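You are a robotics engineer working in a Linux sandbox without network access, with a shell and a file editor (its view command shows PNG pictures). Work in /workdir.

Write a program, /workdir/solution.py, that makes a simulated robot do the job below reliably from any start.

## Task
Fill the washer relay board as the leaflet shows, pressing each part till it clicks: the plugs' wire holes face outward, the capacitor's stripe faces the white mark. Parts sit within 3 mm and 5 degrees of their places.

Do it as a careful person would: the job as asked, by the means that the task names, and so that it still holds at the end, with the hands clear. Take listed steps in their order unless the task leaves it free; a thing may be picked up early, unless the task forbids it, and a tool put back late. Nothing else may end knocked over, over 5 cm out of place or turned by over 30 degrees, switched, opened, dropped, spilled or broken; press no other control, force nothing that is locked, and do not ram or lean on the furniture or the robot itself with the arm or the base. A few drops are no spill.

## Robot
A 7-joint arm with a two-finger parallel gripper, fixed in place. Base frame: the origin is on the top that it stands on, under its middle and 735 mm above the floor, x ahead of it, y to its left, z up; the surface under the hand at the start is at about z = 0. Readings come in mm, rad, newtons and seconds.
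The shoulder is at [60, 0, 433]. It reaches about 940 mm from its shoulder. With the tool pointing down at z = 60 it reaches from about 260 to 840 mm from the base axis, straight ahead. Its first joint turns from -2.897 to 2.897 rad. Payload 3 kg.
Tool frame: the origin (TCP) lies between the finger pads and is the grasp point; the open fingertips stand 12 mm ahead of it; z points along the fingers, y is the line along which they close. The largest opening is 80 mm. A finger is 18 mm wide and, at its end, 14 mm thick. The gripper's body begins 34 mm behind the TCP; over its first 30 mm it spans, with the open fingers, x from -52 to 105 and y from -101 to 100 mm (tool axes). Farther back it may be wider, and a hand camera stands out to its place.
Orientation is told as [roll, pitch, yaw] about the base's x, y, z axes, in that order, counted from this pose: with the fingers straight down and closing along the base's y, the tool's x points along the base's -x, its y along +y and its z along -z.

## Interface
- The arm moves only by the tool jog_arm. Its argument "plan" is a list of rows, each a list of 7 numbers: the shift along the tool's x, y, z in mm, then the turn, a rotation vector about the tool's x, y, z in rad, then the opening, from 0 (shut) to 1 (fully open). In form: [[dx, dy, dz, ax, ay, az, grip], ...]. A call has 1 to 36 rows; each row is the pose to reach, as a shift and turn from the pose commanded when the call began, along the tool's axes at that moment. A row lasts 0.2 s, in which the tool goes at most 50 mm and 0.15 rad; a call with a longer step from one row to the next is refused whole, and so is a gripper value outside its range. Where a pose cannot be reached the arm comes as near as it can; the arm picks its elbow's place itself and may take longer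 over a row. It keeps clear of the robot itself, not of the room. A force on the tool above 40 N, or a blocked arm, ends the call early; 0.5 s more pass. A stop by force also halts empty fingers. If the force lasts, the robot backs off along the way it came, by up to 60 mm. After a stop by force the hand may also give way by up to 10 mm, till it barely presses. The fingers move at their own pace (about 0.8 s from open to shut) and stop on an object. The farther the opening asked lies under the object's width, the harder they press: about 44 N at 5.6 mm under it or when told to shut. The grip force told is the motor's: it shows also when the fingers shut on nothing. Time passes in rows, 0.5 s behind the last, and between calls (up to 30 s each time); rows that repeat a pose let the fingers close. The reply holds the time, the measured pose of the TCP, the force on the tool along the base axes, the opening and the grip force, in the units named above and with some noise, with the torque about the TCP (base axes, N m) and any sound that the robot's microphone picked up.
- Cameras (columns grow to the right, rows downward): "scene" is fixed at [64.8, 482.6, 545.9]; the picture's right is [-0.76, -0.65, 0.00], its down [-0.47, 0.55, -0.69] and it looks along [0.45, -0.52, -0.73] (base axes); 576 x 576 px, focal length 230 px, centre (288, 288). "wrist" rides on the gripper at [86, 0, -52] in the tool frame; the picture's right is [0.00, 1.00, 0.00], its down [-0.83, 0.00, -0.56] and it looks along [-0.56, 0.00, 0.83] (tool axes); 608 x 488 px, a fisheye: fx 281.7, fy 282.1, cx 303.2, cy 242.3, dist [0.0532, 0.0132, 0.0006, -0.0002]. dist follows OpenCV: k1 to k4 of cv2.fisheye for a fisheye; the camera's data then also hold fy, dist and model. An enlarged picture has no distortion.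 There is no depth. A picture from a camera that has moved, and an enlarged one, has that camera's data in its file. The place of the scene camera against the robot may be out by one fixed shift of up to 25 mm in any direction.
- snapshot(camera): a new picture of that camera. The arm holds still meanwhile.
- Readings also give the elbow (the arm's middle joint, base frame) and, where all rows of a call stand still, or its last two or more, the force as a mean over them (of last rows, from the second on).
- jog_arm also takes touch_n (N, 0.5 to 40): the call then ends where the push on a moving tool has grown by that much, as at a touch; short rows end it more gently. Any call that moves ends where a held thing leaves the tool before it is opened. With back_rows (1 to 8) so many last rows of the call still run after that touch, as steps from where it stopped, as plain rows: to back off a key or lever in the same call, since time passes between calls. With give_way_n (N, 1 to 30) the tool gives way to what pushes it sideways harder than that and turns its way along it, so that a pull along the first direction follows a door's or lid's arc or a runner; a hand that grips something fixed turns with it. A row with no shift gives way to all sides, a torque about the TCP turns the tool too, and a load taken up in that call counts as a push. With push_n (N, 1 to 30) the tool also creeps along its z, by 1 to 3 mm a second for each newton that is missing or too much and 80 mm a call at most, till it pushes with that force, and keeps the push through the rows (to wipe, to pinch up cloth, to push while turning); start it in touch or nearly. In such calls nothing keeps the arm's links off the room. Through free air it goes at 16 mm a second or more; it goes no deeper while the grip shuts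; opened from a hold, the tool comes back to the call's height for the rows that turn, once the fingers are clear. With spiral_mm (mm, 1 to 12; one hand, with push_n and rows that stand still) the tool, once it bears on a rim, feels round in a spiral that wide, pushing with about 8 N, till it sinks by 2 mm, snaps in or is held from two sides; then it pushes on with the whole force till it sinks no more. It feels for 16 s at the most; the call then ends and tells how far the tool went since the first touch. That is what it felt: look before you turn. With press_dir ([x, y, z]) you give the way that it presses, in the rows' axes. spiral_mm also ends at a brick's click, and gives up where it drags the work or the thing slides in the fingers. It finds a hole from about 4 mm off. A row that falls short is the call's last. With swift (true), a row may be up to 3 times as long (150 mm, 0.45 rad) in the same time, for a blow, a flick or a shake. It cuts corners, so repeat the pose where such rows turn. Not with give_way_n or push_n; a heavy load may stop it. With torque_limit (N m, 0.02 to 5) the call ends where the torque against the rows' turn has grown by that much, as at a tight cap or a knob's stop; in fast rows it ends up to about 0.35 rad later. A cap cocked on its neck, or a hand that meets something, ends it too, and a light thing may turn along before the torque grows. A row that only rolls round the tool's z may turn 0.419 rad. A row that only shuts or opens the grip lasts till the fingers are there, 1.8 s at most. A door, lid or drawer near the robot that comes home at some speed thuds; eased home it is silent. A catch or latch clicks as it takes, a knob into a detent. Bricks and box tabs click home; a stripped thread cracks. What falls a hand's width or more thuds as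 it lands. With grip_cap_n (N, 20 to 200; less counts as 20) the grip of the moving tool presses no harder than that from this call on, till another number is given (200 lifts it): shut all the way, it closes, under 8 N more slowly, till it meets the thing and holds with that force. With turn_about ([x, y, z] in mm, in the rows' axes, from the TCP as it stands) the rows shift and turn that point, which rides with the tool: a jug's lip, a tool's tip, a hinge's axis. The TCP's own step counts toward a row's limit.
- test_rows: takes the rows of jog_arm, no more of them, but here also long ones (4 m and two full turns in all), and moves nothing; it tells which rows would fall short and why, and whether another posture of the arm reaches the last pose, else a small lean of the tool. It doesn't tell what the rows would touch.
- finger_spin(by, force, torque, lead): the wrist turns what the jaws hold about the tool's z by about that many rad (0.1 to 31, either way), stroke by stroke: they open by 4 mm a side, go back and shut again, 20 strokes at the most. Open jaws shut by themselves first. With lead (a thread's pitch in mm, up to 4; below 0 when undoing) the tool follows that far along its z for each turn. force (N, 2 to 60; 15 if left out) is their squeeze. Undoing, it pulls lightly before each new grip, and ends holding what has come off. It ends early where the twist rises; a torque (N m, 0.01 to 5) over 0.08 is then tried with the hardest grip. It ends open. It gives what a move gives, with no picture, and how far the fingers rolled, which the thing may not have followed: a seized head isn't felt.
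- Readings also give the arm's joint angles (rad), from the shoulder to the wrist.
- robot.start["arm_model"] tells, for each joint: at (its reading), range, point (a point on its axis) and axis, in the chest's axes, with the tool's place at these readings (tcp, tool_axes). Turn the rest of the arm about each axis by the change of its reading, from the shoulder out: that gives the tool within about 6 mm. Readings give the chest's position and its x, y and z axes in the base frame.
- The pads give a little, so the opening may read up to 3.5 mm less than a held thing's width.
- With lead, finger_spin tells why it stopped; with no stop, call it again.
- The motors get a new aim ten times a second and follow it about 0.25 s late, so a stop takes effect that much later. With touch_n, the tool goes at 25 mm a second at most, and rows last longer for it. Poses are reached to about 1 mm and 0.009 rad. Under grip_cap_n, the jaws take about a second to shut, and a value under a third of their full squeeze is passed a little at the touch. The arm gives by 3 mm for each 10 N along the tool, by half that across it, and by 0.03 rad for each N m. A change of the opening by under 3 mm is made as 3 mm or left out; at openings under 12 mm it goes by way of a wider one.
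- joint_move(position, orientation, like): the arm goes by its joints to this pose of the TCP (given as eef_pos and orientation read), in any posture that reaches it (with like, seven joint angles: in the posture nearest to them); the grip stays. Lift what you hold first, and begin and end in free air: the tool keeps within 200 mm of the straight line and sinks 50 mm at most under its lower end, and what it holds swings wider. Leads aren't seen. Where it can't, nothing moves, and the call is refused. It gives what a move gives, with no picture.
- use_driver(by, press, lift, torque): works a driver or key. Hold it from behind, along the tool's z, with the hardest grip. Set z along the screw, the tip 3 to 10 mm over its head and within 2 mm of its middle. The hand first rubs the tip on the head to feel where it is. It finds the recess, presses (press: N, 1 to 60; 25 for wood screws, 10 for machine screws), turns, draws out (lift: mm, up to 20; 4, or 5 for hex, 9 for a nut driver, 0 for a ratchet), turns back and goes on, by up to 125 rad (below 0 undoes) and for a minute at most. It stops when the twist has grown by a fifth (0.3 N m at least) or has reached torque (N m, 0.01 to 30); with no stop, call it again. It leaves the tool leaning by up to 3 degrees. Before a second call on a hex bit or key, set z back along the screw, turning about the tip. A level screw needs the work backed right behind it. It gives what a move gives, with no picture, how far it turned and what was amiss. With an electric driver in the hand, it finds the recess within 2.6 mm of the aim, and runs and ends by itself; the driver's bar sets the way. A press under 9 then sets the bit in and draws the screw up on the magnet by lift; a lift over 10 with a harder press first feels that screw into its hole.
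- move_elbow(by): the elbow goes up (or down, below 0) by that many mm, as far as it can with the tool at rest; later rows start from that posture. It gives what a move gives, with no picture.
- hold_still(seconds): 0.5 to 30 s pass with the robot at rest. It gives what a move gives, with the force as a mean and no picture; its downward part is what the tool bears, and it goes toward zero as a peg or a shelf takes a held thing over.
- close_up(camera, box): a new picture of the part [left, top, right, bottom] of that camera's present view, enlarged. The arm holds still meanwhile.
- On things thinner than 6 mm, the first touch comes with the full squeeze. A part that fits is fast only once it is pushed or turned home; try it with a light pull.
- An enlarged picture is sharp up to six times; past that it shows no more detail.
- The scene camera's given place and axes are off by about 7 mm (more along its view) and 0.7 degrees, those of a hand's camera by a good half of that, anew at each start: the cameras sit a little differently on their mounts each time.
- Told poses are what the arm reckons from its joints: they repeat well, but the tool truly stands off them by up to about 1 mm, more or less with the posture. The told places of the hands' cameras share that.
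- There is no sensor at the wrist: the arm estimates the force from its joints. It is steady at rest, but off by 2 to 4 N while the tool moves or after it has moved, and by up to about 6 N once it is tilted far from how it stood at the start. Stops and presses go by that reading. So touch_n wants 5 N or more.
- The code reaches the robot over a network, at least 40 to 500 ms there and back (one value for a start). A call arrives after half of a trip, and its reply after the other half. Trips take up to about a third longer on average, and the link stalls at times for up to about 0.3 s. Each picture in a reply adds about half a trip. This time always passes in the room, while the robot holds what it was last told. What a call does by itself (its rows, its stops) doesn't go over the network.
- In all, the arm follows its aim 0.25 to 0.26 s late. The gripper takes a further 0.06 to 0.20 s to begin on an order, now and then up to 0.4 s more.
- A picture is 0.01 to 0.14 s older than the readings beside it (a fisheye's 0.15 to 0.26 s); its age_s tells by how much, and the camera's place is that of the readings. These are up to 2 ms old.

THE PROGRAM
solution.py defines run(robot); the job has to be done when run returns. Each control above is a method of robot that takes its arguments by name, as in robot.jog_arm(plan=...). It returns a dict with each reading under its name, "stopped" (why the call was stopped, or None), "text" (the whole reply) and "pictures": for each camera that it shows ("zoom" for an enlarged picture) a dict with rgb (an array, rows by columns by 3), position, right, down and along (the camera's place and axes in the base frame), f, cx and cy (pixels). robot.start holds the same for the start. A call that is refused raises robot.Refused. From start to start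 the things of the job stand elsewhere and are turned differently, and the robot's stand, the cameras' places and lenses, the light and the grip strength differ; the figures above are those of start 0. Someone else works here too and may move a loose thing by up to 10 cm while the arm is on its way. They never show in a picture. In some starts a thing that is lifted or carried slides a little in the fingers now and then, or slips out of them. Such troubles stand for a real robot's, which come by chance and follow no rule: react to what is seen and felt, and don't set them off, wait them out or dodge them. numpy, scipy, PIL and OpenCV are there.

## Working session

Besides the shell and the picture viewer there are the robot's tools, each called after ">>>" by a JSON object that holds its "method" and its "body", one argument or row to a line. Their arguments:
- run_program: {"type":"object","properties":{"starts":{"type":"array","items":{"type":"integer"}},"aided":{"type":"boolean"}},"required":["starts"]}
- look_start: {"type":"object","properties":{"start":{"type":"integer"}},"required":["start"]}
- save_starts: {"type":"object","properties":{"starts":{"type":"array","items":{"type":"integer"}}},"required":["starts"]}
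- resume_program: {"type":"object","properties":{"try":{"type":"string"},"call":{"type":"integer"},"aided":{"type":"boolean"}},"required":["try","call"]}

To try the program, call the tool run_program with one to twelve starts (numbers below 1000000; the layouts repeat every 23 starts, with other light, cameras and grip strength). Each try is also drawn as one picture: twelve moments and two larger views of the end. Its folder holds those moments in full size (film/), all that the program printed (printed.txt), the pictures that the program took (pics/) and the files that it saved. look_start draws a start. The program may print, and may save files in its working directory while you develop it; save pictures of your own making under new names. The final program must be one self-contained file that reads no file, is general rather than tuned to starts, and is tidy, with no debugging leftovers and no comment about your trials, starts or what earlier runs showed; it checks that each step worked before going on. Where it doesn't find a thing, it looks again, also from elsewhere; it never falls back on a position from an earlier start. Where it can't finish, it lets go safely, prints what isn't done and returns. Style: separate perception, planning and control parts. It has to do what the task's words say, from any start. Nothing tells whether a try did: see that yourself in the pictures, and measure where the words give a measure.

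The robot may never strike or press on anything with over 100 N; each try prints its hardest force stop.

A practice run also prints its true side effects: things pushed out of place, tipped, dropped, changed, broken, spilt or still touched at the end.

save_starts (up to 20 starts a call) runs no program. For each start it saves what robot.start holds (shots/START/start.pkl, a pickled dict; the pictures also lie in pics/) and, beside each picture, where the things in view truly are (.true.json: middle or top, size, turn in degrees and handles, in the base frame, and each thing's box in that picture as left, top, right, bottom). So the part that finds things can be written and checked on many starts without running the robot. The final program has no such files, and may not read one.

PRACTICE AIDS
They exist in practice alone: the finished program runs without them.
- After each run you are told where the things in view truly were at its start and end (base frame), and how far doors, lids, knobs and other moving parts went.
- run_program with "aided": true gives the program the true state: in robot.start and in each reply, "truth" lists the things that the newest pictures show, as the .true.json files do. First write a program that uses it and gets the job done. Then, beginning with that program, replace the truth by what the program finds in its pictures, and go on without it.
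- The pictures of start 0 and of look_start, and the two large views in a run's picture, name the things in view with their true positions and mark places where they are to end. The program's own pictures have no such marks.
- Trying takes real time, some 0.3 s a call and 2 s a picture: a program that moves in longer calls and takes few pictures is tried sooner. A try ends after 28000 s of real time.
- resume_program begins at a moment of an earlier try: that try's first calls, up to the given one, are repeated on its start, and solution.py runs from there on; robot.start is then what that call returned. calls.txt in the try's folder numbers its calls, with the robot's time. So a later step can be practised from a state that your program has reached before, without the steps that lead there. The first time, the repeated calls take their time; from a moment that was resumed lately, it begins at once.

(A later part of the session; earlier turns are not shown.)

>>> {"method": "run_program", "body": {
  "starts": [138,139,140,141,159,160],
  "aided": true
}}

```text
start 138: the program ran to its end; ended at 957 s after 536 calls; force stops 0; side effects: none; picture: runs/017_start138/film.png
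truly, at the start (base frame, mm): small transformer middle [62.0, 306.0, 22.0], turned -45.0 degrees; can capacitor middle [393.0, 18.0, 18.0], turned 61.0 degrees; heat sink middle [98.0, 272.0, 17.0], turned -152.0 degrees; heater relay middle [457.0, -131.0, 16.0], turned -10.0 degrees; cube relay middle [153.0, 306.0, 8.0], turned 158.0 degrees; cube relay middle [-10.0, 332.0, 11.0], turned -154.0 degrees; cube relay middle [398.0, -125.0, 17.0], turned 77.0 degrees; round buzzer middle [101.0, 350.0, 8.0], turned -19.0 degrees; fuse carrier middle [380.0, -100.0, 18.0], turned 45.0 degrees; red terminal plug middle [451.0, -208.0, 7.0], turned -64.0 degrees; white terminal plug middle [-29.0, 298.0, 7.0], turned -137.0 degrees; blue terminal plug middle [398.0, -52.0, 16.0], turned -136.0 degrees; relay board leaflet middle [655.0, 54.0, 133.0], turned -33.0 degrees; washer relay board middle [244.0, 81.0, 22.0], turned -45.0 degrees; relay fixture plate middle [244.0, 81.0, 13.0], turned -45.0 degrees
truly, at the end (base frame, mm): small transformer middle [112.0, 326.0, 22.0], turned -61.0 degrees; can capacitor middle [366.0, -31.0, 18.0], turned 39.0 degrees; heat sink middle [139.0, 284.0, 17.0], turned -168.0 degrees; heater relay middle [376.0, -201.0, 16.0], turned -25.0 degrees; cube relay middle [401.0, 305.0, 11.0], turned 160.0 degrees; cube relay middle [103.0, 468.0, 11.0], turned 177.0 degrees; cube relay middle [321.0, -179.0, 17.0], turned 62.0 degrees; round buzzer middle [382.0, 242.0, 8.0], turned -79.0 degrees; fuse carrier middle [311.0, -151.0, 18.0], turned 29.0 degrees; red terminal plug middle [343.0, -353.0, 7.0], turned -170.0 degrees; white terminal plug middle [188.0, 476.0, 7.0], turned 174.0 degrees; blue terminal plug middle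 [341.0, -109.0, 16.0], turned -152.0 degrees; washer relay board middle [228.0, 61.0, 22.0], turned -61.0 degrees; relay fixture plate middle [227.0, 61.0, 13.0], turned -61.0 degrees; relay board leaflet middle [655.0, 54.0, 133.0], turned -33.0 degrees; blue t-shirt middle [-60.0, 448.0, 37.0], its own corners (two of the hem, then the upper outer ends) [[-103.0, 555.0, 2.0], [-94.0, 519.0, 2.0], [-168.0, 486.0, 37.0], [-149.0, 506.0, 4.0]], the middle of its top edge [-23.0, 380.0, 43.0], 15% lying open
0.5) tilt 90 yaw -170.0 
467 orient red plug 0.67 0.00 
467 read_part red plug v[461, 467] 0.80 SURE (343.7 -352.2 6.5) tilt 90 yaw 100.6 | true red termi d(0.7 0.8 -0.5) tilt 90 yaw -170.0 
473 read_part buzzer v[473] 0.82 (381.7 242.4 8.0) tilt 0 yaw -3.9 | true round buz d(-0.3 0.4 0.0) tilt 0 yaw -79.0 
477 read_part buzzer v[473, 477] 0.84 SURE (381.3 242.5 8.0) tilt 0 yaw -1.6 | true round buz d(-0.7 0.5 -0.0) tilt 0 yaw -79.0 
483 read_part cube relay v[483] 0.82 (401.5 305.8 11.5) tilt 0 yaw -20.6 | true cube rela d(0.5 0.8 0.5) tilt 0 yaw 160.0 
486 read_part cube relay v[483, 486] 0.86 SURE (401.6 305.7 11.3) tilt 0 yaw -20.2 | true cube rela d(0.6 0.7 0.3) tilt 0 yaw 160.0 
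489 read_part heat sink v[489] 0.81 (221.5 318.7 17.0) tilt 90 yaw -175.3 | true heat sink d(0.5 0.7 -0.0) tilt 90 yaw -176.0 
495 read_part heat sink v[489, 495] 0.81 SURE (221.1 318.7 17.0) tilt 90 yaw -175.2 | true heat sink d(0.1 0.7 -0.0) tilt 90 yaw -176.0 
501 read_part transformer v[501] 0.87 (201.5 364.5 23.2) tilt 0 yaw -68.1 | true small tra d(0.5 0.5 1.2) tilt 0 yaw -69.0 
507 read_part transformer v[501, 507] 0.92 SURE (201.5 364.4 23.0) tilt 0 yaw -68.0 | true small tra d(0.5 0.4 1.0) tilt 0 yaw -69.0 
510 read_part white plug v[510] 0.84 (188.0 476.5 6.5) tilt 90 yaw -5.2 | true white ter d(-0.0 0.5 -0.5) tilt 90 yaw 174.0 
514 orient white plug 0.00 2.63 
514 read_part white plug v[510, 514] 0.84 (188.2 476.5 6.5) tilt 90 yaw 173.5 | true white ter d(0.2 0.5 -0.5) tilt 90 yaw 174.0 
518 orient white plug 0.00 3.95 
518 read_part white plug v[510, 514, 518] 0.84 (188.2 476.8 6.5) tilt 90 yaw 174.2 | true white ter d(0.2 0.8 -0.5) tilt 90 yaw 174.0 
522 read_part white plug v[510, 514, 518, 522] 0.80 SURE (188.2 476.8 6.4) tilt 90 yaw 174.1 | true white ter d(0.2 0.8 -0.6) tilt 90 yaw 174.0 
526 read_part cube relay v[526] 0.73 (102.7 468.2 11.4) tilt 180 yaw 177.0 | true cube rela d(-0.3 0.2 0.4) tilt 180 yaw 177.0 
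529 read_part cube relay v[526, 529] 0.68 SURE (102.4 466.5 11.1) tilt 180 yaw -2.8 | true cube rela d(-0.6 -1.5 0.1) tilt 180 yaw 177.0 
529 plan_slide [(-70, 80, 70, '0'), (280, -80, 110, '0')] grief 9.1 [25s]
534     jog_arm {'touch_n': 37.0} [270.3, 166.2, 16.8] F [12.9, 5.6, -0.5] w 0.0   
Trouble: the board was not found again.
Trouble: the board was not found again.
536     jog_arm {'touch_n': 20} [275.6, 169.5, 112.2] F [0.1, 0.9, 0.4] w 0.0   
Not done: C1, T1, K4, HS, K1, K2, K3, F1, BZ, J3, J2, J1
536 real 2686 cpu 311 robot 956.8 MB 347

start 139: the program crashed; ended at 630 s after 280 calls; force stops 0; side effects: work tee is still touched; picture: runs/017_start139/film.png
truly, at the start (base frame, mm): small transformer middle [44.0, 330.0, 22.0], turned 128.0 degrees; can capacitor middle [313.0, 40.0, 18.0], turned 131.0 degrees; heat sink middle [-75.0, 330.0, 12.0], turned -156.0 degrees; heater relay middle [418.0, -146.0, 16.0], turned -81.0 degrees; cube relay middle [117.0, 251.0, 20.0], turned 135.0 degrees; cube relay middle [71.0, 297.0, 20.0], turned 135.0 degrees; cube relay middle [369.0, -75.0, 17.0], turned 39.0 degrees; round buzzer middle [110.0, 346.0, 8.0], turned 123.0 degrees; fuse carrier middle [474.0, -78.0, 15.0], turned 16.0 degrees; red terminal plug middle [410.0, -97.0, 16.0], turned 21.0 degrees; white terminal plug middle [-29.0, 375.0, 7.0], turned -132.0 degrees; blue terminal plug middle [311.0, -55.0, 16.0], turned -76.0 degrees; washer relay board middle [209.0, 117.0, 22.0], turned -45.0 degrees; relay fixture plate middle [209.0, 117.0, 13.0], turned -45.0 degrees
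truly, at the end (base frame, mm): small transformer middle [103.0, 378.0, 22.0], turned 121.0 degrees; can capacitor middle [334.0, 58.0, 18.0], turned 96.0 degrees; heat sink middle [-74.0, 334.0, 8.0], turned -139.0 degrees; heater relay middle [415.0, -141.0, 16.0], turned -88.0 degrees; cube relay middle [165.0, 291.0, 20.0], turned 128.0 degrees; cube relay middle [125.0, 342.0, 20.0], turned 128.0 degrees; cube relay middle [375.0, -64.0, 17.0], turned 32.0 degrees; round buzzer middle [113.0, 509.0, 8.0], turned 124.0 degrees; fuse carrier middle [479.0, -81.0, 15.0], turned 9.0 degrees; red terminal plug middle [413.0, -91.0, 16.0], turned 14.0 degrees; white terminal plug middle [-29.0, 376.0, 7.0], turned -132.0 degrees; blue terminal plug middle [321.0, -37.0, 16.0], turned -83.0 degrees; blue t-shirt middle [-90.0, 490.0, 42.0], its own corners (two of the hem, then the upper outer ends) [[-139.0, 592.0, 2.0], [-129.0, 554.0, 1.0], [-200.0, 515.0, 38.0], [-185.0, 536.0, 3.0]], the middle of its top edge [-50.0, 435.0, 63.0], 14% lying open; washer relay board middle [240.0, 146.0, 22.0], turned -52.0 degrees; relay fixture plate middle [240.0, 146.0, 13.0], turned -52.0 degrees
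0.71 d(0.1 0.1 0.2)(0.0 -0.7 0.0) | true round buz d(-0.6 -0.6 -0.0) tilt 2 yaw 124.0 
240     jog_arm {'touch_n': 6} [113.3, 509.2, 20.9] F [-0.4, -3.0, 0.3] w 14.1 row 6: the force on the tool changed by as much as was asked  
246 read_part buzzer v[246] 0.88 (113.4 508.9 8.0) tilt 0 yaw 4.1 | true round buz d(0.4 -0.1 0.0) tilt 0 yaw 124.0 
249 read_part buzzer v[246, 249] 0.84 SURE (113.0 508.7 8.0) tilt 0 yaw -4.1 | true round buz d(0.0 -0.3 -0.0) tilt 0 yaw 124.0 
249 plan_slide [(-280, -80, 70, '-26'), (-210, -80, 120, '-26')] grief 8.8 [19s]
256     jog_arm {'touch_n': 37.0} [-8.4, 314.5, 19.1] F [-7.9, -13.1, 7.4] w 0.0   
262 fit_board 0.71 (-3.6 18.4 -0.1)(-0.3 0.1 3.0) 
262 measure_board stroke-> (1,43,-7.2)
266 read_part white plug v[266] 0.80 (-27.5 373.1 10.9) tilt 167 yaw 47.9 | true white ter d(1.5 -2.9 3.9) tilt 90 yaw -132.0 
270 orient white plug 0.00 0.54 
270 read_part white plug v[266, 270] 0.53 (-26.2 372.3 3.8) tilt 169 yaw 48.6 | true white ter d(2.8 -3.7 -3.2) tilt 90 yaw -132.0 [9s]
276 read_part white plug 0.38 [12s]
276 read_part white plug 0.00 
280 read_part white plug 0.23 [11s]
280 read_part white plug 0.16 
280 real 1820 cpu 221 robot 629.1 MB 355
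Traceback (most recent call last):
  File "solution.py", line 2805, in run
    try: _run(_Proxy(robot))
         ~~~~^^^^^^^^^^^^^^^
  File "solution.py", line 2717, in run
    fitter.work()
    ~~~~~~~~~~~^^
  File "solution.py", line 2816, in _work
    self.attempt(self.slide, lack_of_room(self.scene, 1, stuck))
    ~~~~~~~~~~~~^^^^^^^^^^^^^^^^^^^^^^^^^^^^^^^^^^^^^^^^^^^^^^^^
  File "solution.py", line 2642, in attempt
    return action(*arguments)
  File "solution.py", line 2701, in slide
    self.catch_up()
    ~~~~~~~~~~~~~^^
  File "solution.py", line 2664, in catch_up
    self.observer.inspect_all()
    ~~~~~~~~~~~~~~~~~~~~~~~~~^^
  File "solution.py", line 2341, in inspect_all
    self.inspect(part)
    ~~~~~~~~~~~~^^^^^^
  File "solution.py", line 2355, in inspect
    return self.lose(part, part.middle)
           ~~~~~~~~~^^^^^^^^^^^^^^^^^^^
  File "solution.py", line 2334, in lose
    self.last_seen += [point * (1, 1, 0)] * part.known
                      ~~~~~~~~~~~~~~~~~~~~^~~~~~~~~~~~
TypeError: can't multiply sequence by non-int of type 'numpy.bool'

start 140: the program ran to its end; ended at 636 s after 341 calls; force stops 0; side effects: none; picture: runs/017_start140/film.png
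truly, at the start (base frame, mm): small transformer middle [493.0, 163.0, 22.0], turned -131.0 degrees; can capacitor middle [220.0, -134.0, 18.0], turned -40.0 degrees; heat sink middle [547.0, 184.0, 17.0], turned -40.0 degrees; heater relay middle [49.0, -255.0, 16.0], turned 141.0 degrees; cube relay middle [507.0, 70.0, 17.0], turned -46.0 degrees; cube relay middle [515.0, 205.0, 17.0], turned -161.0 degrees; cube relay middle [159.0, -229.0, 17.0], turned 2.0 degrees; round buzzer middle [384.0, 104.0, 17.0], turned 45.0 degrees; fuse carrier middle [111.0, -157.0, 15.0], turned 163.0 degrees; red terminal plug middle [102.0, -262.0, 16.0], turned 71.0 degrees; white terminal plug middle [488.0, 229.0, 16.0], turned 22.0 degrees; blue terminal plug middle [166.0, -145.0, 16.0], turned 10.0 degrees; washer relay board middle [293.0, -32.0, 22.0], turned -135.0 degrees; relay fixture plate middle [293.0, -32.0, 13.0], turned -135.0 degrees; blue t-shirt middle [667.0, 276.0, 46.0], its own corners (two of the hem, then the upper outer ends) [[766.0, 315.0, 2.0], [731.0, 306.0, 2.0], [707.0, 373.0, 31.0], [716.0, 362.0, 4.0]], the middle of its top edge [610.0, 250.0, 79.0], 12% lying open
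truly, at the end (base frame, mm): small transformer middle [491.0, 164.0, 22.0], turned -130.0 degrees; can capacitor middle [216.0, -144.0, 18.0], turned -132.0 degrees; heat sink middle [545.0, 186.0, 17.0], turned -39.0 degrees; heater relay middle [54.0, -260.0, 16.0], turned 142.0 degrees; cube relay middle [506.0, 72.0, 17.0], turned -45.0 degrees; cube relay middle [513.0, 206.0, 17.0], turned -160.0 degrees; cube relay middle [163.0, -233.0, 17.0], turned 3.0 degrees; round buzzer middle [383.0, 103.0, 17.0], turned 46.0 degrees; fuse carrier middle [114.0, -161.0, 15.0], turned 164.0 degrees; red terminal plug middle [106.0, -266.0, 16.0], turned 72.0 degrees; white terminal plug middle [486.0, 230.0, 16.0], turned 23.0 degrees; blue terminal plug middle [169.0, -148.0, 16.0], turned 11.0 degrees; washer relay board middle [295.0, -34.0, 22.0], turned -134.0 degrees; relay fixture plate middle [295.0, -34.0, 13.0], turned -134.0 degrees; relay board leaflet middle [292.0, -445.0, 133.0], turned -118.0 degrees
ug 0.88 0.00 
273 read_part red plug v[270, 273] 0.82 SURE (149.2 -303.5 15.5) tilt 90 yaw 76.7 | true red termi d(0.2 -0.5 -0.5) tilt 90 yaw 77.0 
276 read_part heater relay v[276] 0.92 (97.4 -300.2 15.7) tilt 99 yaw 146.8 | true heater re d(0.4 0.8 -0.3) tilt 90 yaw 147.0 
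282 read_part heater relay v[276, 282] 0.87 SURE (97.3 -301.0 15.1) tilt 90 yaw -33.5 | true heater re d(0.3 -0.0 -0.9) tilt 90 yaw 147.0 [4s]
286 read_part buzzer v[286] 0.81 (395.0 88.5 17.0) tilt 0 yaw -3.9 | true round buz d(-0.0 0.5 0.0) tilt 0 yaw 51.0 
292 read_part buzzer v[286, 292] 0.84 SURE (395.2 88.4 17.0) tilt 0 yaw -1.6 | true round buz d(0.2 0.4 -0.0) tilt 0 yaw 51.0 
295 read_part cube relay v[295] 0.84 (520.4 66.0 17.0) tilt 90 yaw 139.9 | true cube rela d(0.4 -1.0 0.0) tilt 90 yaw -40.0 
298 read_part cube relay v[295, 298] 0.84 SURE (520.3 66.2 16.7) tilt 90 yaw -40.1 | true cube rela d(0.3 -0.8 -0.3) tilt 90 yaw -40.0 
301 read_part transformer v[301] 0.88 (497.6 158.7 23.2) tilt 0 yaw -124.8 | true small tra d(0.6 0.7 1.2) tilt 0 yaw -125.0 
305 read_part transformer v[301, 305] 0.90 SURE (497.5 158.8 23.1) tilt 0 yaw -124.8 | true small tra d(0.5 0.8 1.1) tilt 0 yaw -125.0 
308 read_part cube relay v[308] 0.85 (514.8 203.3 16.7) tilt 90 yaw 24.4 | true cube rela d(-0.2 1.3 -0.3) tilt 90 yaw -155.0 
314 read_part cube relay v[308, 314] 0.83 SURE (514.6 203.2 16.2) tilt 90 yaw -155.6 | true cube rela d(-0.4 1.2 -0.8) tilt 90 yaw -155.0 
317 read_part heat sink v[317] 0.82 (549.6 184.8 17.2) tilt 90 yaw -33.9 | true heat sink d(0.6 0.8 0.2) tilt 90 yaw -34.0 
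320 read_part heat sink v[317, 320] 0.81 SURE (549.5 184.8 17.1) tilt 90 yaw -33.8 | true heat sink d(0.5 0.8 0.1) tilt 90 yaw -34.0 [12s]
323 read_part white plug v[323] 0.83 (486.1 224.8 16.7) tilt 86 yaw -62.5 | true white ter d(1.1 0.8 0.7) tilt 90 yaw 28.0 
326 orient white plug 0.00 2.64 
326 read_part white plug v[323, 326] 0.75 (486.2 224.1 15.5) tilt 90 yaw -151.9 | true white ter d(1.2 0.1 -0.5) tilt 90 yaw 28.0 
329 read_part white plug v[323, 326, 329] 0.74 SURE (486.1 224.1 15.3) tilt 90 yaw 28.1 | true white ter d(1.1 0.1 -0.7) tilt 90 yaw 28.0 [3s]
329 plan_slide [(70, 80, 40, '0')] grief 4.1 [10s]
334     jog_arm {'touch_n': 37.0} [320.8, -143.2, 15.3] F [7.8, -5.9, -2.5] w 0.0   
340 fit_board 0.67 (-0.6 -0.4 0.1)(0.6 -0.0 2.0) 
340 measure_board stroke-> (1,3,1.0)
340 plan_slide [] grief 0.0 [4s]
Not done: C1, T1, K4, HS, K1, K2, K3, F1, BZ, J3, J2, J1
341 real 1171 cpu 241 robot 636.2 MB 350

start 141: the program ran to its end; ended at 1260 s after 595 calls; force stops 1, the hardest at 42 N; side effects: none; picture: runs/017_start141/film.png
truly, at the start (base frame, mm): small transformer middle [7.0, 348.0, 14.0], turned -146.0 degrees; can capacitor middle [381.0, 22.0, 18.0], turned -170.0 degrees; heat sink middle [30.0, 273.0, 17.0], turned 59.0 degrees; heater relay middle [462.0, -191.0, 11.0], turned 44.0 degrees; cube relay middle [130.0, 321.0, 13.0], turned 165.0 degrees; cube relay middle [106.0, 262.0, 20.0], turned 135.0 degrees; cube relay middle [479.0, -52.0, 17.0], turned -51.0 degrees; round buzzer middle [113.0, 360.0, 8.0], turned 144.0 degrees; fuse carrier middle [420.0, -86.0, 15.0], turned 86.0 degrees; red terminal plug middle [426.0, -146.0, 19.0], turned -135.0 degrees; white terminal plug middle [-56.0,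 275.0, 7.0], turned 174.0 degrees; blue terminal plug middle [349.0, -40.0, 16.0], turned 108.0 degrees; relay board leaflet middle [662.0, 58.0, 133.0], turned -41.0 degrees; washer relay board middle [244.0, 81.0, 22.0], turned -45.0 degrees; relay fixture plate middle [244.0, 81.0, 13.0], turned -45.0 degrees; yellow towel middle [598.0, -232.0, 24.0], its own corners [[551.0, -160.0, 3.0], [655.0, -184.0, 5.0], [727.0, -315.0, 13.0], [569.0, -170.0, 40.0]], 24% lying open
truly, at the end (base frame, mm): small transformer middle [107.0, 473.0, 14.0], turned -147.0 degrees; can capacitor middle [369.0, 14.0, 18.0], turned -165.0 degrees; heat sink middle [31.0, 266.0, 17.0], turned 59.0 degrees; heater relay middle [339.0, -354.0, 7.0], turned 74.0 degrees; cube relay middle [213.0, 453.0, 8.0], turned 166.0 degrees; cube relay middle [107.0, 255.0, 20.0], turned 135.0 degrees; cube relay middle [482.0, -56.0, 17.0], turned -51.0 degrees; round buzzer middle [400.0, 304.0, 8.0], turned 138.0 degrees; fuse carrier middle [425.0, -89.0, 15.0], turned 87.0 degrees; red terminal plug middle [434.0, -149.0, 19.0], turned -134.0 degrees; white terminal plug middle [-63.0, 283.0, 7.0], turned 172.0 degrees; blue terminal plug middle [354.0, -43.0, 16.0], turned 109.0 degrees; washer relay board middle [248.0, 76.0, 22.0], turned -45.0 degrees; relay fixture plate middle [247.0, 76.0, 13.0], turned -45.0 degrees; relay board leaflet middle [662.0, 58.0, 133.0], turned -41.0 degrees
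lt 90 yaw 166.0 
491 read_part transformer v[491] 0.91 (106.2 473.5 13.6) tilt 90 yaw 33.1 | true small tra d(-0.8 0.5 -0.4) tilt 90 yaw -147.0 
497 read_part transformer v[491, 497] 0.92 SURE (106.4 473.5 13.4) tilt 90 yaw 33.4 | true small tra d(-0.6 0.5 -0.6) tilt 90 yaw -147.0 
503 read_part white plug v[503] 0.88 (-62.9 282.6 6.5) tilt 90 yaw -8.2 | true white ter d(0.1 -0.4 -0.5) tilt 90 yaw 172.0 
509 read_part white plug v[503, 509] 0.83 SURE (-62.9 282.6 6.6) tilt 90 yaw 171.8 | true white ter d(0.1 -0.4 -0.4) tilt 90 yaw 172.0 
513 read_part buzzer v[513] 0.82 (399.1 303.3 8.0) tilt 0 yaw 4.1 | true round buz d(-0.9 -0.7 0.0) tilt 0 yaw 138.0 
516 read_part buzzer v[513, 516] 0.85 SURE (399.1 303.3 8.0) tilt 0 yaw 4.4 | true round buz d(-0.9 -0.7 -0.0) tilt 0 yaw 138.0 
516 plan_slide [(0, 80, 70, '0'), (280, -80, 160, '0')] grief 9.3 [29s]
522     jog_arm {'touch_n': 37.0} [313.0, 69.8, 16.3] F [10.7, 2.5, -1.0] w 0.0   
528 fit_board 0.68 (-0.4 3.1 0.3)(0.1 0.1 -0.8) 
528 measure_board stroke-> (11,-41,-23.9)
528 plan_slide [(315, -80, 170, '0')] grief 9.5 [19s]
533     jog_arm {'touch_n': 37.0} [374.0, -243.1, 17.3] F [-12.2, -6.6, 7.4] w 0.0   
537 fit_board 0.16 (1.7 -7.3 -0.7)(0.1 0.6 -4.6) 
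541 fit_board 0.21 (-1.0 -5.0 -3.2)(-0.5 0.9 -5.3) 
545 fit_board 0.20 (-0.6 -6.0 2.7)(-0.6 1.2 -5.9) 
552 fit_board 0.67 (-0.0 -0.1 0.1)(-0.1 -0.1 -1.9) 
552 measure_board stroke-> (33,21,-12.8)
552 plan_slide [(-280, 80, 70, '0'), (335, 40, 30, '0')] grief 6.0 [25s]
557     jog_arm {'touch_n': 37.0} [146.0, 328.8, 17.8] F [12.6, 3.0, 7.4] w 0.0   
562 fit_board 0.68 (-4.5 -17.7 0.1)(0.0 -0.1 -4.1) 
562 measure_board stroke-> (25,-15,-6.7)
562 plan_slide [(210, -80, 40, '0'), (335, 0, 20, '0')] grief 3.7 [17s]
566     jog_arm {'touch_n': 37.0} [344.5, -148.5, 16.1] F [-8.7, -5.5, 2.1] w 0.0   
570 fit_board 0.70 (1.6 8.2 0.2)(-0.1 -0.1 -2.6) 
570 measure_board stroke-> (27,8,-2.9)
570 plan_slide [(335, 40, 30, '0')] grief 3.0 [15s]
575     jog_arm {'touch_n': 37.0} [520.9, -137.4, 17.7] F [10.3, -14.6, 0.3] w 0.0   
582 fit_board 0.70 (-4.7 3.8 0.1)(-0.1 0.0 -0.3) 
582 measure_board stroke-> (5,13,-1.8)
582 plan_slide [(-105, 80, 20, '0')] grief 1.1 [15s]
586     jog_arm {'touch_n': 37.0} [234.5, 213.8, 16.2] F [10.4, 6.2, 2.9] w 0.0   
591 fit_board 0.69 (0.5 0.6 0.4)(-0.1 0.0 -0.9) 
591 measure_board stroke-> (6,-1,0.2)
591 plan_slide [] grief 0.0 [5s]
Not done: C1, T1, K4, HS, K1, K2, K3, F1, BZ, J3, J2, J1
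595 real 2958 cpu 437 robot 1260.2 MB 355

start 159: the program ran to its end; ended at 1065 s after 499 calls; force stops 0; side effects: none; picture: runs/017_start159/film.png
truly, at the start (base frame, mm): small transformer middle [-9.0, 377.0, 22.0], turned -45.0 degrees; can capacitor middle [331.0, 81.0, 18.0], turned 159.0 degrees; heat sink middle [-76.0, 370.0, 17.0], turned -49.0 degrees; heater relay middle [409.0, -80.0, 16.0], turned 19.0 degrees; cube relay middle [21.0, 402.0, 17.0], turned 137.0 degrees; cube relay middle [35.0, 332.0, 20.0], turned 135.0 degrees; cube relay middle [418.0, -25.0, 17.0], turned 171.0 degrees; round buzzer middle [76.0, 354.0, 17.0], turned -16.0 degrees; fuse carrier middle [363.0, 49.0, 15.0], turned -36.0 degrees; red terminal plug middle [403.0, -177.0, 7.0], turned -60.0 degrees; white terminal plug middle [-157.0, 319.0, 7.0], turned -22.0 degrees; blue terminal plug middle [253.0, 45.0, 16.0], turned 124.0 degrees; relay board leaflet middle [588.0, 81.0, 133.0], turned -38.0 degrees; yellow towel middle [527.0, -161.0, 24.0], its own corners [[481.0, -89.0, 3.0], [584.0, -113.0, 5.0], [656.0, -245.0, 13.0], [498.0, -99.0, 40.0]], 24% lying open; washer relay board middle [173.0, 152.0, 22.0], turned -45.0 degrees; relay fixture plate middle [173.0, 152.0, 13.0], turned -45.0 degrees
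truly, at the end (base frame, mm): small transformer middle [-25.0, 405.0, 22.0], turned -46.0 degrees; can capacitor middle [307.0, 94.0, 18.0], turned -109.0 degrees; heat sink middle [-73.0, 400.0, 17.0], turned -77.0 degrees; heater relay middle [387.0, -58.0, 16.0], turned 18.0 degrees; cube relay middle [5.0, 429.0, 17.0], turned 136.0 degrees; cube relay middle [18.0, 359.0, 20.0], turned 134.0 degrees; cube relay middle [396.0, -3.0, 17.0], turned 170.0 degrees; round buzzer middle [59.0, 380.0, 17.0], turned -16.0 degrees; fuse carrier middle [342.0, 71.0, 15.0], turned -37.0 degrees; white terminal plug middle [-157.0, 319.0, 7.0], turned -22.0 degrees; blue terminal plug middle [232.0, 69.0, 16.0], turned 124.0 degrees; blue t-shirt middle [-144.0, 511.0, 34.0], its own corners (two of the hem, then the upper outer ends) [[-174.0, 626.0, 2.0], [-165.0, 590.0, 2.0], [-241.0, 562.0, 35.0], [-222.0, 581.0, 2.0]], the middle of its top edge [-134.0, 441.0, 23.0], 13% lying open; washer relay board middle [153.0, 177.0, 22.0], turned -46.0 degrees; relay fixture plate middle [153.0, 177.0, 13.0], turned -46.0 degrees
lan_slide [(-335, -40, 40, '14')] grief 3.5 [8s]
425     jog_arm {'touch_n': 9.0} [-131.5, 405.7, 24.6] F [-1.2, 0.1, 5.0] w 0.0 row 8: the force on the tool changed by as much as was asked  
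Trouble: the fingers met something on their way to the plate's edge.
431 fit_board 0.66 (-3.4 0.4 0.0)(0.7 0.2 0.4) 
431 measure_board stroke-> (-33,-6,-2.7)
431 plan_slide [(-335, 0, 30, '0')] grief 3.5 [8s]
435     jog_arm {'touch_n': 9.0} [-88.7, 442.3, 23.9] F [0.3, -1.6, 4.0] w 0.0 row 8: the force on the tool changed by as much as was asked  
Trouble: the fingers met something on their way to the plate's edge.
441 fit_board 0.65 (-3.1 0.0 0.2)(0.6 0.2 0.4) 
441 measure_board stroke-> (-33,-6,-2.7)
441 plan_slide [(-335, 0, 30, '0')] grief 3.6 [8s]
445     jog_arm {'touch_n': 9.0} [-101.7, 430.6, 24.4] F [0.1, -0.5, 5.2] w 0.0 row 8: the force on the tool changed by as much as was asked  
Trouble: the fingers met something on their way to the plate's edge.
451 fit_board 0.66 (-2.9 0.2 0.2)(0.8 0.2 0.4) 
451 measure_board stroke-> (-33,-6,-2.7)
451 plan_slide [(-335, 0, 30, '14')] grief 3.6 [8s]
455     jog_arm {'touch_n': 9.0} [-87.0, 441.9, 24.3] F [0.0, 0.1, 4.2] w 0.0 row 8: the force on the tool changed by as much as was asked  
Trouble: the fingers met something on their way to the plate's edge.
461 fit_board 0.66 (-2.8 0.6 0.1)(0.7 0.2 0.4) 
461 measure_board stroke-> (-33,-5,-2.7)
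461 plan_slide [(-335, 0, 30, '-26')] grief 3.5 [16s]
465     jog_arm {'touch_n': 9.0} [-84.7, 441.2, 27.1] F [0.3, -0.7, 4.0] w 0.0 row 8: the force on the tool changed by as much as was asked  
Trouble: the fingers met something on their way to the plate's edge.
471 fit_board 0.66 (-2.9 0.1 0.4)(0.7 0.2 0.4) 
471 measure_board stroke-> (-33,-5,-2.7)
471 plan_slide [(175, -80, 20, '-26'), (-335, 0, 30, '-14')] grief 3.5 [21s]
477     jog_arm {'touch_n': 37.0} [216.3, -18.6, 19.3] F [-13.6, -11.0, 2.4] w 0.0   
482 fit_board 0.70 (0.6 4.5 -0.0)(0.2 -0.0 -0.1) 
482 measure_board stroke-> (-32,4,-1.1)
482 plan_slide [(-335, 0, 30, '-14')] grief 3.3 [25s]
487     jog_arm {'touch_n': 9.0} [-97.3, 435.4, 22.2] F [-0.1, -2.8, 4.9] w 0.0 row 8: the force on the tool changed by as much as was asked  
Trouble: the fingers met something on their way to the plate's edge.
Trouble: the board was not found again.
489     jog_arm {'touch_n': 20} [-96.7, 434.2, 111.2] F [-0.1, -1.2, -1.6] w 0.0   
Not done: C1, T1, K4, HS, K1, K2, K3, F1, BZ, J3, J2, J1
489 real 3217 cpu 369 robot 1064.9 MB 352

start 160: the program ran to its end; ended at 707 s after 353 calls; force stops 0; side effects: none; picture: runs/017_start160/film.png
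truly, at the start (base frame, mm): small transformer middle [250.0, 449.0, 22.0], turned 157.0 degrees; can capacitor middle [244.0, -3.0, 18.0], turned -18.0 degrees; heat sink middle [198.0, 410.0, 22.0], turned 0.0 degrees; heater relay middle [260.0, -105.0, 20.0], turned 0.0 degrees; cube relay middle [303.0, 499.0, 17.0], turned -79.0 degrees; cube relay middle [253.0, 513.0, 17.0], turned 81.0 degrees; cube relay middle [291.0, -56.0, 17.0], turned 68.0 degrees; round buzzer middle [198.0, 345.0, 17.0], turned 90.0 degrees; fuse carrier middle [194.0, -86.0, 15.0], turned -104.0 degrees; red terminal plug middle [218.0, -134.0, 16.0], turned 67.0 degrees; white terminal plug middle [213.0, 519.0, 16.0], turned -107.0 degrees; blue terminal plug middle [168.0, 53.0, 16.0], turned -148.0 degrees; relay board leaflet middle [503.0, -165.0, 133.0], turned -97.0 degrees; washer relay board middle [230.0, 185.0, 22.0], turned -90.0 degrees; relay fixture plate middle [230.0, 185.0, 13.0], turned -90.0 degrees
truly, at the end (base frame, mm): small transformer middle [256.0, 447.0, 22.0], turned 157.0 degrees; can capacitor middle [245.0, -5.0, 18.0], turned 69.0 degrees; heat sink middle [204.0, 409.0, 22.0], turned -1.0 degrees; heater relay middle [260.0, -107.0, 20.0], turned -1.0 degrees; cube relay middle [310.0, 496.0, 17.0], turned -80.0 degrees; cube relay middle [260.0, 511.0, 17.0], turned 80.0 degrees; cube relay middle [291.0, -59.0, 17.0], turned 68.0 degrees; fuse carrier middle [194.0, -88.0, 15.0], turned -105.0 degrees; red terminal plug middle [217.0, -136.0, 16.0], turned 66.0 degrees; white terminal plug middle [220.0, 517.0, 16.0], turned -107.0 degrees; blue terminal plug middle [171.0, 52.0, 16.0], turned -149.0 degrees; washer relay board middle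 [234.0, 183.0, 22.0], turned -91.0 degrees; relay fixture plate middle [233.0, 183.0, 13.0], turned -91.0 degrees
0.0 
284 read_part heat sink v[284] 0.69 (302.0 407.3 22.0) tilt 0 yaw 168.7 | true heat sink d(-4.0 1.3 0.0) tilt 0 yaw -10.0 
287 read_part heat sink v[284, 287] 0.59 (306.0 406.3 22.0) tilt 0 yaw -9.8 | true heat sink d(-0.0 0.3 -0.0) tilt 0 yaw -10.0 [4s]
293 read_part heat sink v[284, 287, 293] 0.52 SURE (305.9 406.3 22.0) tilt 0 yaw 170.3 | true heat sink d(-0.1 0.3 0.0) tilt 0 yaw -10.0 [17s]
297 read_part transformer v[297] 0.85 (363.9 435.6 23.2) tilt 0 yaw -32.1 | true small tra d(-0.1 0.6 1.2) tilt 0 yaw 147.0 
301 read_part transformer v[297, 301] 0.89 SURE (364.3 435.3 23.1) tilt 0 yaw -31.9 | true small tra d(0.3 0.3 1.1) tilt 0 yaw 147.0 
305 read_part cube relay v[305] 0.96 (378.1 498.0 16.8) tilt 89 yaw 161.6 | true cube rela d(0.1 1.0 -0.2) tilt 90 yaw 71.0 
308 orient cube relay 0.00 9.00 
308 read_part cube relay v[305, 308] 0.87 (379.4 497.5 16.6) tilt 90 yaw -108.4 | true cube rela d(1.4 0.5 -0.4) tilt 90 yaw 71.0 
312 read_part cube relay v[305, 308, 312] 0.88 SURE (379.2 497.3 16.4) tilt 90 yaw -108.3 | true cube rela d(1.2 0.3 -0.6) tilt 90 yaw 71.0 
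315 read_part white plug v[315] 0.89 (339.9 510.3 16.5) tilt 90 yaw -116.2 | true white ter d(-0.1 0.3 0.5) tilt 90 yaw -117.0 
321 orient white plug 0.00 2.62 
321 read_part white plug v[315, 321] 0.81 (340.2 510.7 16.0) tilt 90 yaw -116.1 | true white ter d(0.2 0.7 -0.0) tilt 90 yaw -117.0 
324 orient white plug 0.00 3.93 
324 read_part white plug v[315, 321, 324] 0.80 (340.0 510.9 15.8) tilt 90 yaw -116.2 | true white ter d(0.0 0.9 -0.2) tilt 90 yaw -117.0 [3s]
328 read_part white plug v[315, 321, 324, 328] 0.78 SURE (340.2 511.0 15.6) tilt 90 yaw -116.3 | true white ter d(0.2 1.0 -0.4) tilt 90 yaw -117.0 [3s]
332 read_part cube relay v[332] 0.98 (422.6 475.9 16.7) tilt 86 yaw 1.7 | true cube rela d(-2.4 0.9 -0.3) tilt 90 yaw -89.0 
335 orient cube relay 0.24 9.00 
335 read_part cube relay v[332, 335] 0.84 (424.1 475.2 16.7) tilt 90 yaw -89.1 | true cube rela d(-0.9 0.2 -0.3) tilt 90 yaw -89.0 
339 read_part cube relay v[332, 335, 339] 0.85 SURE (424.0 475.1 16.6) tilt 90 yaw 90.9 | true cube rela d(-1.0 0.1 -0.4) tilt 90 yaw -89.0 
339 plan_slide [(-70, 80, 80, '0')] grief 8.5 [16s]
346     jog_arm {'touch_n': 37.0} [322.9, 254.1, 16.8] F [14.4, -1.6, 0.6] w 0.0   
352 fit_board 0.66 (-0.9 -0.2 0.2)(-0.1 -0.0 1.9) 
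352 measure_board stroke-> (2,3,-0.6)
352 plan_slide [] grief 0.0 [6s]
Not done: C1, T1, K4, HS, K1, K2, K3, F1, BZ, J3, J2, J1
353 real 1110 cpu 251 robot 707.0 MB 351
```

```bash
cd /workdir; for r in 138 139 140 141 159 160; do echo "## $r"; grep -E "plan_slide|stroke|Trouble|missing|slide done|touch_n': 37|plan_move|40 N|REFUSED" runs/017_start$r/printed.txt | sed -E 's/jog_arm \{.touch_n.: 37.0\}//; s/ w 0.0//' | cut -c1-150 | head -42; done
```

```text
## 138
186 missing []
186 plan_slide [(280, 80, 110, '0'), (-280, -80, 160, '-26')] grief 9.2 [12s]
186 plan_move == - white plug SET tilt 0>0 open 38 to (188 474 22) 
205 plan_move == - buzzer SET tilt -14>-14 open 30 to (381 242 16) 
223 plan_move == - cube relay SET tilt 46>-31 open 26 to (356 341 20) 
277 plan_slide [(280, 80, 110, '0'), (-280, -80, 160, '-26')] grief 9.2 [12s]
285      [437.7, -134.3, 17.8] F [10.3, 7.9, 2.9]   
292 measure_board stroke-> (-3,-57,-9.6)
292 plan_slide [(335, -40, 20, '0'), (-280, -80, 260, '38')] grief 12.2 [10s]
292 plan_move == - cube relay SET tilt 0>0 open 33 to (103 473 14) 
316 plan_move == - cube relay SET tilt 0>0 open 33 to (402 306 14) 
351 plan_slide [(-315, -80, 40, '38'), (-280, -80, 190, '38')] grief 12.2 [8s]
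356      [-34.1, 271.2, 19.2] F [-10.5, -10.8, 8.9]   
364 measure_board stroke-> (-0,-40,-12.4)
373 plan_slide [(-280, -80, 190, '38')] grief 9.8 [9s]
373 plan_move == - red plug SET tilt 0>0 open 27 to (343 -352 23) 
395 plan_slide [(-280, -80, 190, '38')] grief 9.8 [9s]
402      [85.2, 316.0, 20.4] F [-11.9, -8.4, 13.0]   
410 measure_board stroke-> (20,23,-23.5)
410 plan_slide [(-280, -80, 10, '0')] grief 0.7 [4s]
414      [90.8, 314.4, 15.5] F [-5.6, -3.8, 0.1]   
418 measure_board stroke-> (21,26,-24.1)
418 plan_slide [] grief 0.2 [4s]
418 slide done True
529 plan_slide [(-70, 80, 70, '0'), (280, -80, 110, '0')] grief 9.1 [25s]
534      [270.3, 166.2, 16.8] F [12.9, 5.6, -0.5]   
Trouble: the board was not found again.
Trouble: the board was not found again.
## 139
180 missing []
180 plan_slide [(-315, -80, 20, '-14'), (-245, -80, 200, '38')] grief 9.6 [11s]
180 plan_move == - buzzer SET tilt 0>0 open 30 to (113 509 14) 
Trouble: the fingers met something on their way to the buzzer.
198      [-72.9, 286.5, 17.6] F [-4.3, -13.1, 4.8]   
205 measure_board stroke-> (-0,8,-1.4)
208 measure_board stroke-> (-0,8,-1.5)
225 plan_slide [(-280, -80, 230, '-26')] grief 8.8 [14s]
225 plan_move == - buzzer SET tilt 14>14 open 31 to (113 509 21) 
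249 plan_slide [(-280, -80, 70, '-26'), (-210, -80, 120, '-26')] grief 8.8 [19s]
256      [-8.4, 314.5, 19.1] F [-7.9, -13.1, 7.4]   
262 measure_board stroke-> (1,43,-7.2)
## 140
197 missing []
197 plan_slide [(315, -80, 70, '-14')] grief 5.1 [12s]
206      [42.0, -249.7, 19.0] F [-7.1, 10.1, 8.2]   
213 measure_board stroke-> (-1,34,5.8)
213 plan_slide [] grief 0.2 [4s]
213 slide done True
329 plan_slide [(70, 80, 40, '0')] grief 4.1 [10s]
334      [320.8, -143.2, 15.3] F [7.8, -5.9, -2.5]   
340 measure_board stroke-> (1,3,1.0)
340 plan_slide [] grief 0.0 [4s]
## 141
193 missing []
193 plan_slide [(280, 80, 160, '0'), (-245, -80, 160, '38')] grief 9.4 [15s]
193 plan_move == - cube relay SET tilt 0>0 open 38 to (212 452 22) 
209 plan_move == - buzzer SET tilt -30>47 open 30 to (395 304 16) 
240 plan_slide [(280, 80, 160, '0'), (-245, -80, 160, '38')] grief 9.4 [16s]
246      [424.4, -151.9, 17.6] F [21.7, 3.3, -2.0]   
252 measure_board stroke-> (-2,-64,-12.4)
282 plan_slide [(105, -80, 110, '38'), (315, 80, 180, '0')] grief 12.6 [11s]
282 plan_move == - heater relay SET tilt 0>0 open 42 to (338 -354 14) 
308 plan_slide [(105, -80, 110, '38'), (315, 80, 180, '0')] grief 12.6 [12s]
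314      [261.6, -70.0, 21.8] F [2.9, 0.7, 0.8] sed its limit at 42 N (the readings are from after the stop)  
320 measure_board stroke-> (8,10,-1.6)
Trouble: the fixture doesn't slide.
323 measure_board stroke-> (8,10,-1.7)
333 plan_slide [(315, 80, 110, '0'), (-280, -80, 120, '-14')] grief 7.8 [21s]
340      [464.8, -165.6, 18.1] F [9.8, 5.9, 5.3]   
346 measure_board stroke-> (3,-45,-11.0)
346 plan_slide [(335, -40, 20, '0'), (-280, -80, 210, '38')] grief 10.6 [11s]
346 plan_move == - transformer SET tilt 0>0 open 46 to (106 474 14) 
369 plan_slide [(-335, 0, 20, '0'), (-315, -80, 190, '38')] grief 10.6 [10s]
374      [30.9, 319.4, 16.9] F [-10.0, 15.4, 0.2]   
380 measure_board stroke-> (18,-48,-11.1)
380 plan_slide [(-315, -80, 200, '38')] grief 11.1 [8s]
387      [66.2, 323.8, 20.4] F [-12.0, -9.1, 12.1]   
395 measure_board stroke-> (35,11,-22.0)
395 plan_slide [(-280, -80, 20, '0')] grief 1.4 [13s]
400      [92.0, 293.2, 15.8] F [-7.7, -7.3, 0.5]   
405 measure_board stroke-> (38,20,-23.1)
405 plan_slide [] grief 0.0 [4s]
405 slide done True
516 plan_slide [(0, 80, 70, '0'), (280, -80, 160, '0')] grief 9.3 [29s]
522      [313.0, 69.8, 16.3] F [10.7, 2.5, -1.0]   
528 measure_board stroke-> (11,-41,-23.9)
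528 plan_slide [(315, -80, 170, '0')] grief 9.5 [19s]
533      [374.0, -243.1, 17.3] F [-12.2, -6.6, 7.4]   
552 measure_board stroke-> (33,21,-12.8)
552 plan_slide [(-280, 80, 70, '0'), (335, 40, 30, '0')] grief 6.0 [25s]
557      [146.0, 328.8, 17.8] F [12.6, 3.0, 7.4]   
562 measure_board stroke-> (25,-15,-6.7)
562 plan_slide [(210, -80, 40, '0'), (335, 0, 20, '0')] grief 3.7 [17s]
566      [344.5, -148.5, 16.1] F [-8.7, -5.5, 2.1]   
570 measure_board stroke-> (27,8,-2.9)
## 159
189 missing []
189 plan_slide [(-210, -80, 240, '38')] grief 11.6 [10s]
194      [37.3, 342.2, 20.0] F [-17.0, -8.0, 11.9]   
202 measure_board stroke-> (5,75,-12.3)
202 plan_slide [(-280, -80, 110, '0')] grief 4.8 [10s]
206      [88.1, 456.2, 16.6] F [-10.3, -7.2, 5.3]   
210 measure_board stroke-> (20,131,-22.2)
210 plan_slide [(280, 80, 70, '-14')] grief 1.4 [8s]
218      [419.1, -34.4, 20.0] F [11.1, 7.8, 6.4]   
226 measure_board stroke-> (6,98,-28.1)
226 plan_slide [] grief 1.1 [4s]
226 slide done True
347 plan_slide [(-140, 80, 170, '0')] grief 15.3 [9s]
352      [166.4, 348.4, 17.2] F [9.8, 3.3, 4.9]   
357 measure_board stroke-> (-28,13,-13.7)
357 plan_slide [(-315, 80, 70, '0'), (-335, -40, 30, '-26')] grief 5.6 [12s]
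362      [14.3, 468.1, 17.5] F [12.6, 3.4, 4.9]   
367 measure_board stroke-> (-35,-21,-7.8)
367 plan_slide [(210, -80, 40, '38'), (-335, 0, 30, '0')] grief 5.1 [7s]
372      [230.3, -49.1, 19.2] F [-11.4, -4.2, 7.3]   
373     REFUSED joint_move it found no way there; nothing moved (-0.73 0.60 0.41 2.71 -0.92 0.74 0.39) > (-1.15 -0.39 1.49 2.88 -1.96 -0.23 0.37) (303
374     REFUSED joint_move it found no way there; nothing moved (-0.97 0.11 0.98 2.79 -1.42 0.26 0.37) > (-1.15 -0.39 1.49 2.88 -1.96 -0.23 0.37) (303
375     REFUSED joint_move it found no way there; nothing moved (-0.98 -0.13 1.15 2.84 -1.71 0.02 0.38) > (-1.15 -0.39 1.49 2.88 -1.96 -0.23 0.37) (30
376     REFUSED joint_move it found no way there; nothing moved (-1.15 -0.29 1.42 2.82 -1.94 -0.13 0.51) > (-1.15 -0.39 1.49 2.88 -1.96 -0.23 0.37) (3
381 measure_board stroke-> (-32,2,-4.0)
381 plan_slide [(-335, -40, 40, '-26')] grief 3.6 [10s]
Trouble: the fingers met something on their way to the plate's edge.
391     REFUSED joint_move it found no way there; nothing moved (0.09 0.43 1.23 2.79 -2.15 0.40 0.45) > (-0.10 -0.05 0.94 2.93 -2.49 -0.01 -0.53) (176
392     REFUSED joint_move it found no way there; nothing moved (0.03 0.19 1.05 2.85 -2.33 0.18 -0.03) > (-0.10 -0.05 0.94 2.93 -2.49 -0.01 -0.53) (17
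393     REFUSED joint_move it found no way there; nothing moved (0.01 0.07 0.96 2.89 -2.43 0.08 -0.25) > (-0.10 -0.05 0.94 2.93 -2.49 -0.01 -0.53) (17
393     REFUSED joint_move it found no way there; nothing moved (0.01 0.07 0.96 2.89 -2.43 0.08 -0.25) > (-0.07 0.01 0.97 2.91 -2.45 0.04 -0.41) (165 
394     REFUSED joint_move it found no way there; nothing moved (-0.01 0.01 0.91 2.91 -2.46 0.03 -0.39) > (-0.10 -0.05 0.94 2.93 -2.49 -0.01 -0.53) (1
395     REFUSED joint_move it found no way there; nothing moved (-0.01 0.01 0.90 2.91 -2.44 0.03 -0.42) > (-0.10 -0.05 0.94 2.93 -2.49 -0.01 -0.53) (1
399 measure_board stroke-> (-32,2,-4.0)
399 plan_slide [(-335, -40, 40, '28')] grief 3.6 [9s]
Trouble: the fingers met something on their way to the plate's edge.
410 measure_board stroke-> (-32,3,-4.1)
410 plan_slide [(-315, 80, 20, '0'), (-335, 0, 30, '0')] grief 3.6 [9s]
415      [-0.2, 464.5, 16.1] F [11.1, 6.5, 1.0]   
421 measure_board stroke-> (-33,-6,-2.6)
421 plan_slide [(-335, -40, 40, '14')] grief 3.5 [8s]
Trouble: the fingers met something on their way to the plate's edge.
## 160
187 missing []
187 plan_slide [(-70, -80, 80, '-26')] grief 15.1 [12s]
191      [211.9, 264.5, 18.3] F [-18.5, -1.7, 2.9]   
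203 measure_board stroke-> (6,62,-9.2)
203 plan_slide [(-105, -80, 10, '0')] grief 0.8 [4s]
207      [229.5, 298.3, 15.0] F [-9.8, 0.9, 0.4]   
215 measure_board stroke-> (7,68,-10.2)
215 plan_slide [] grief 0.0 [4s]
215 slide done True
339 plan_slide [(-70, 80, 80, '0')] grief 8.5 [16s]
346      [322.9, 254.1, 16.8] F [14.4, -1.6, 0.6]   
352 measure_board stroke-> (2,3,-0.6)
352 plan_slide [] grief 0.0 [6s]
```

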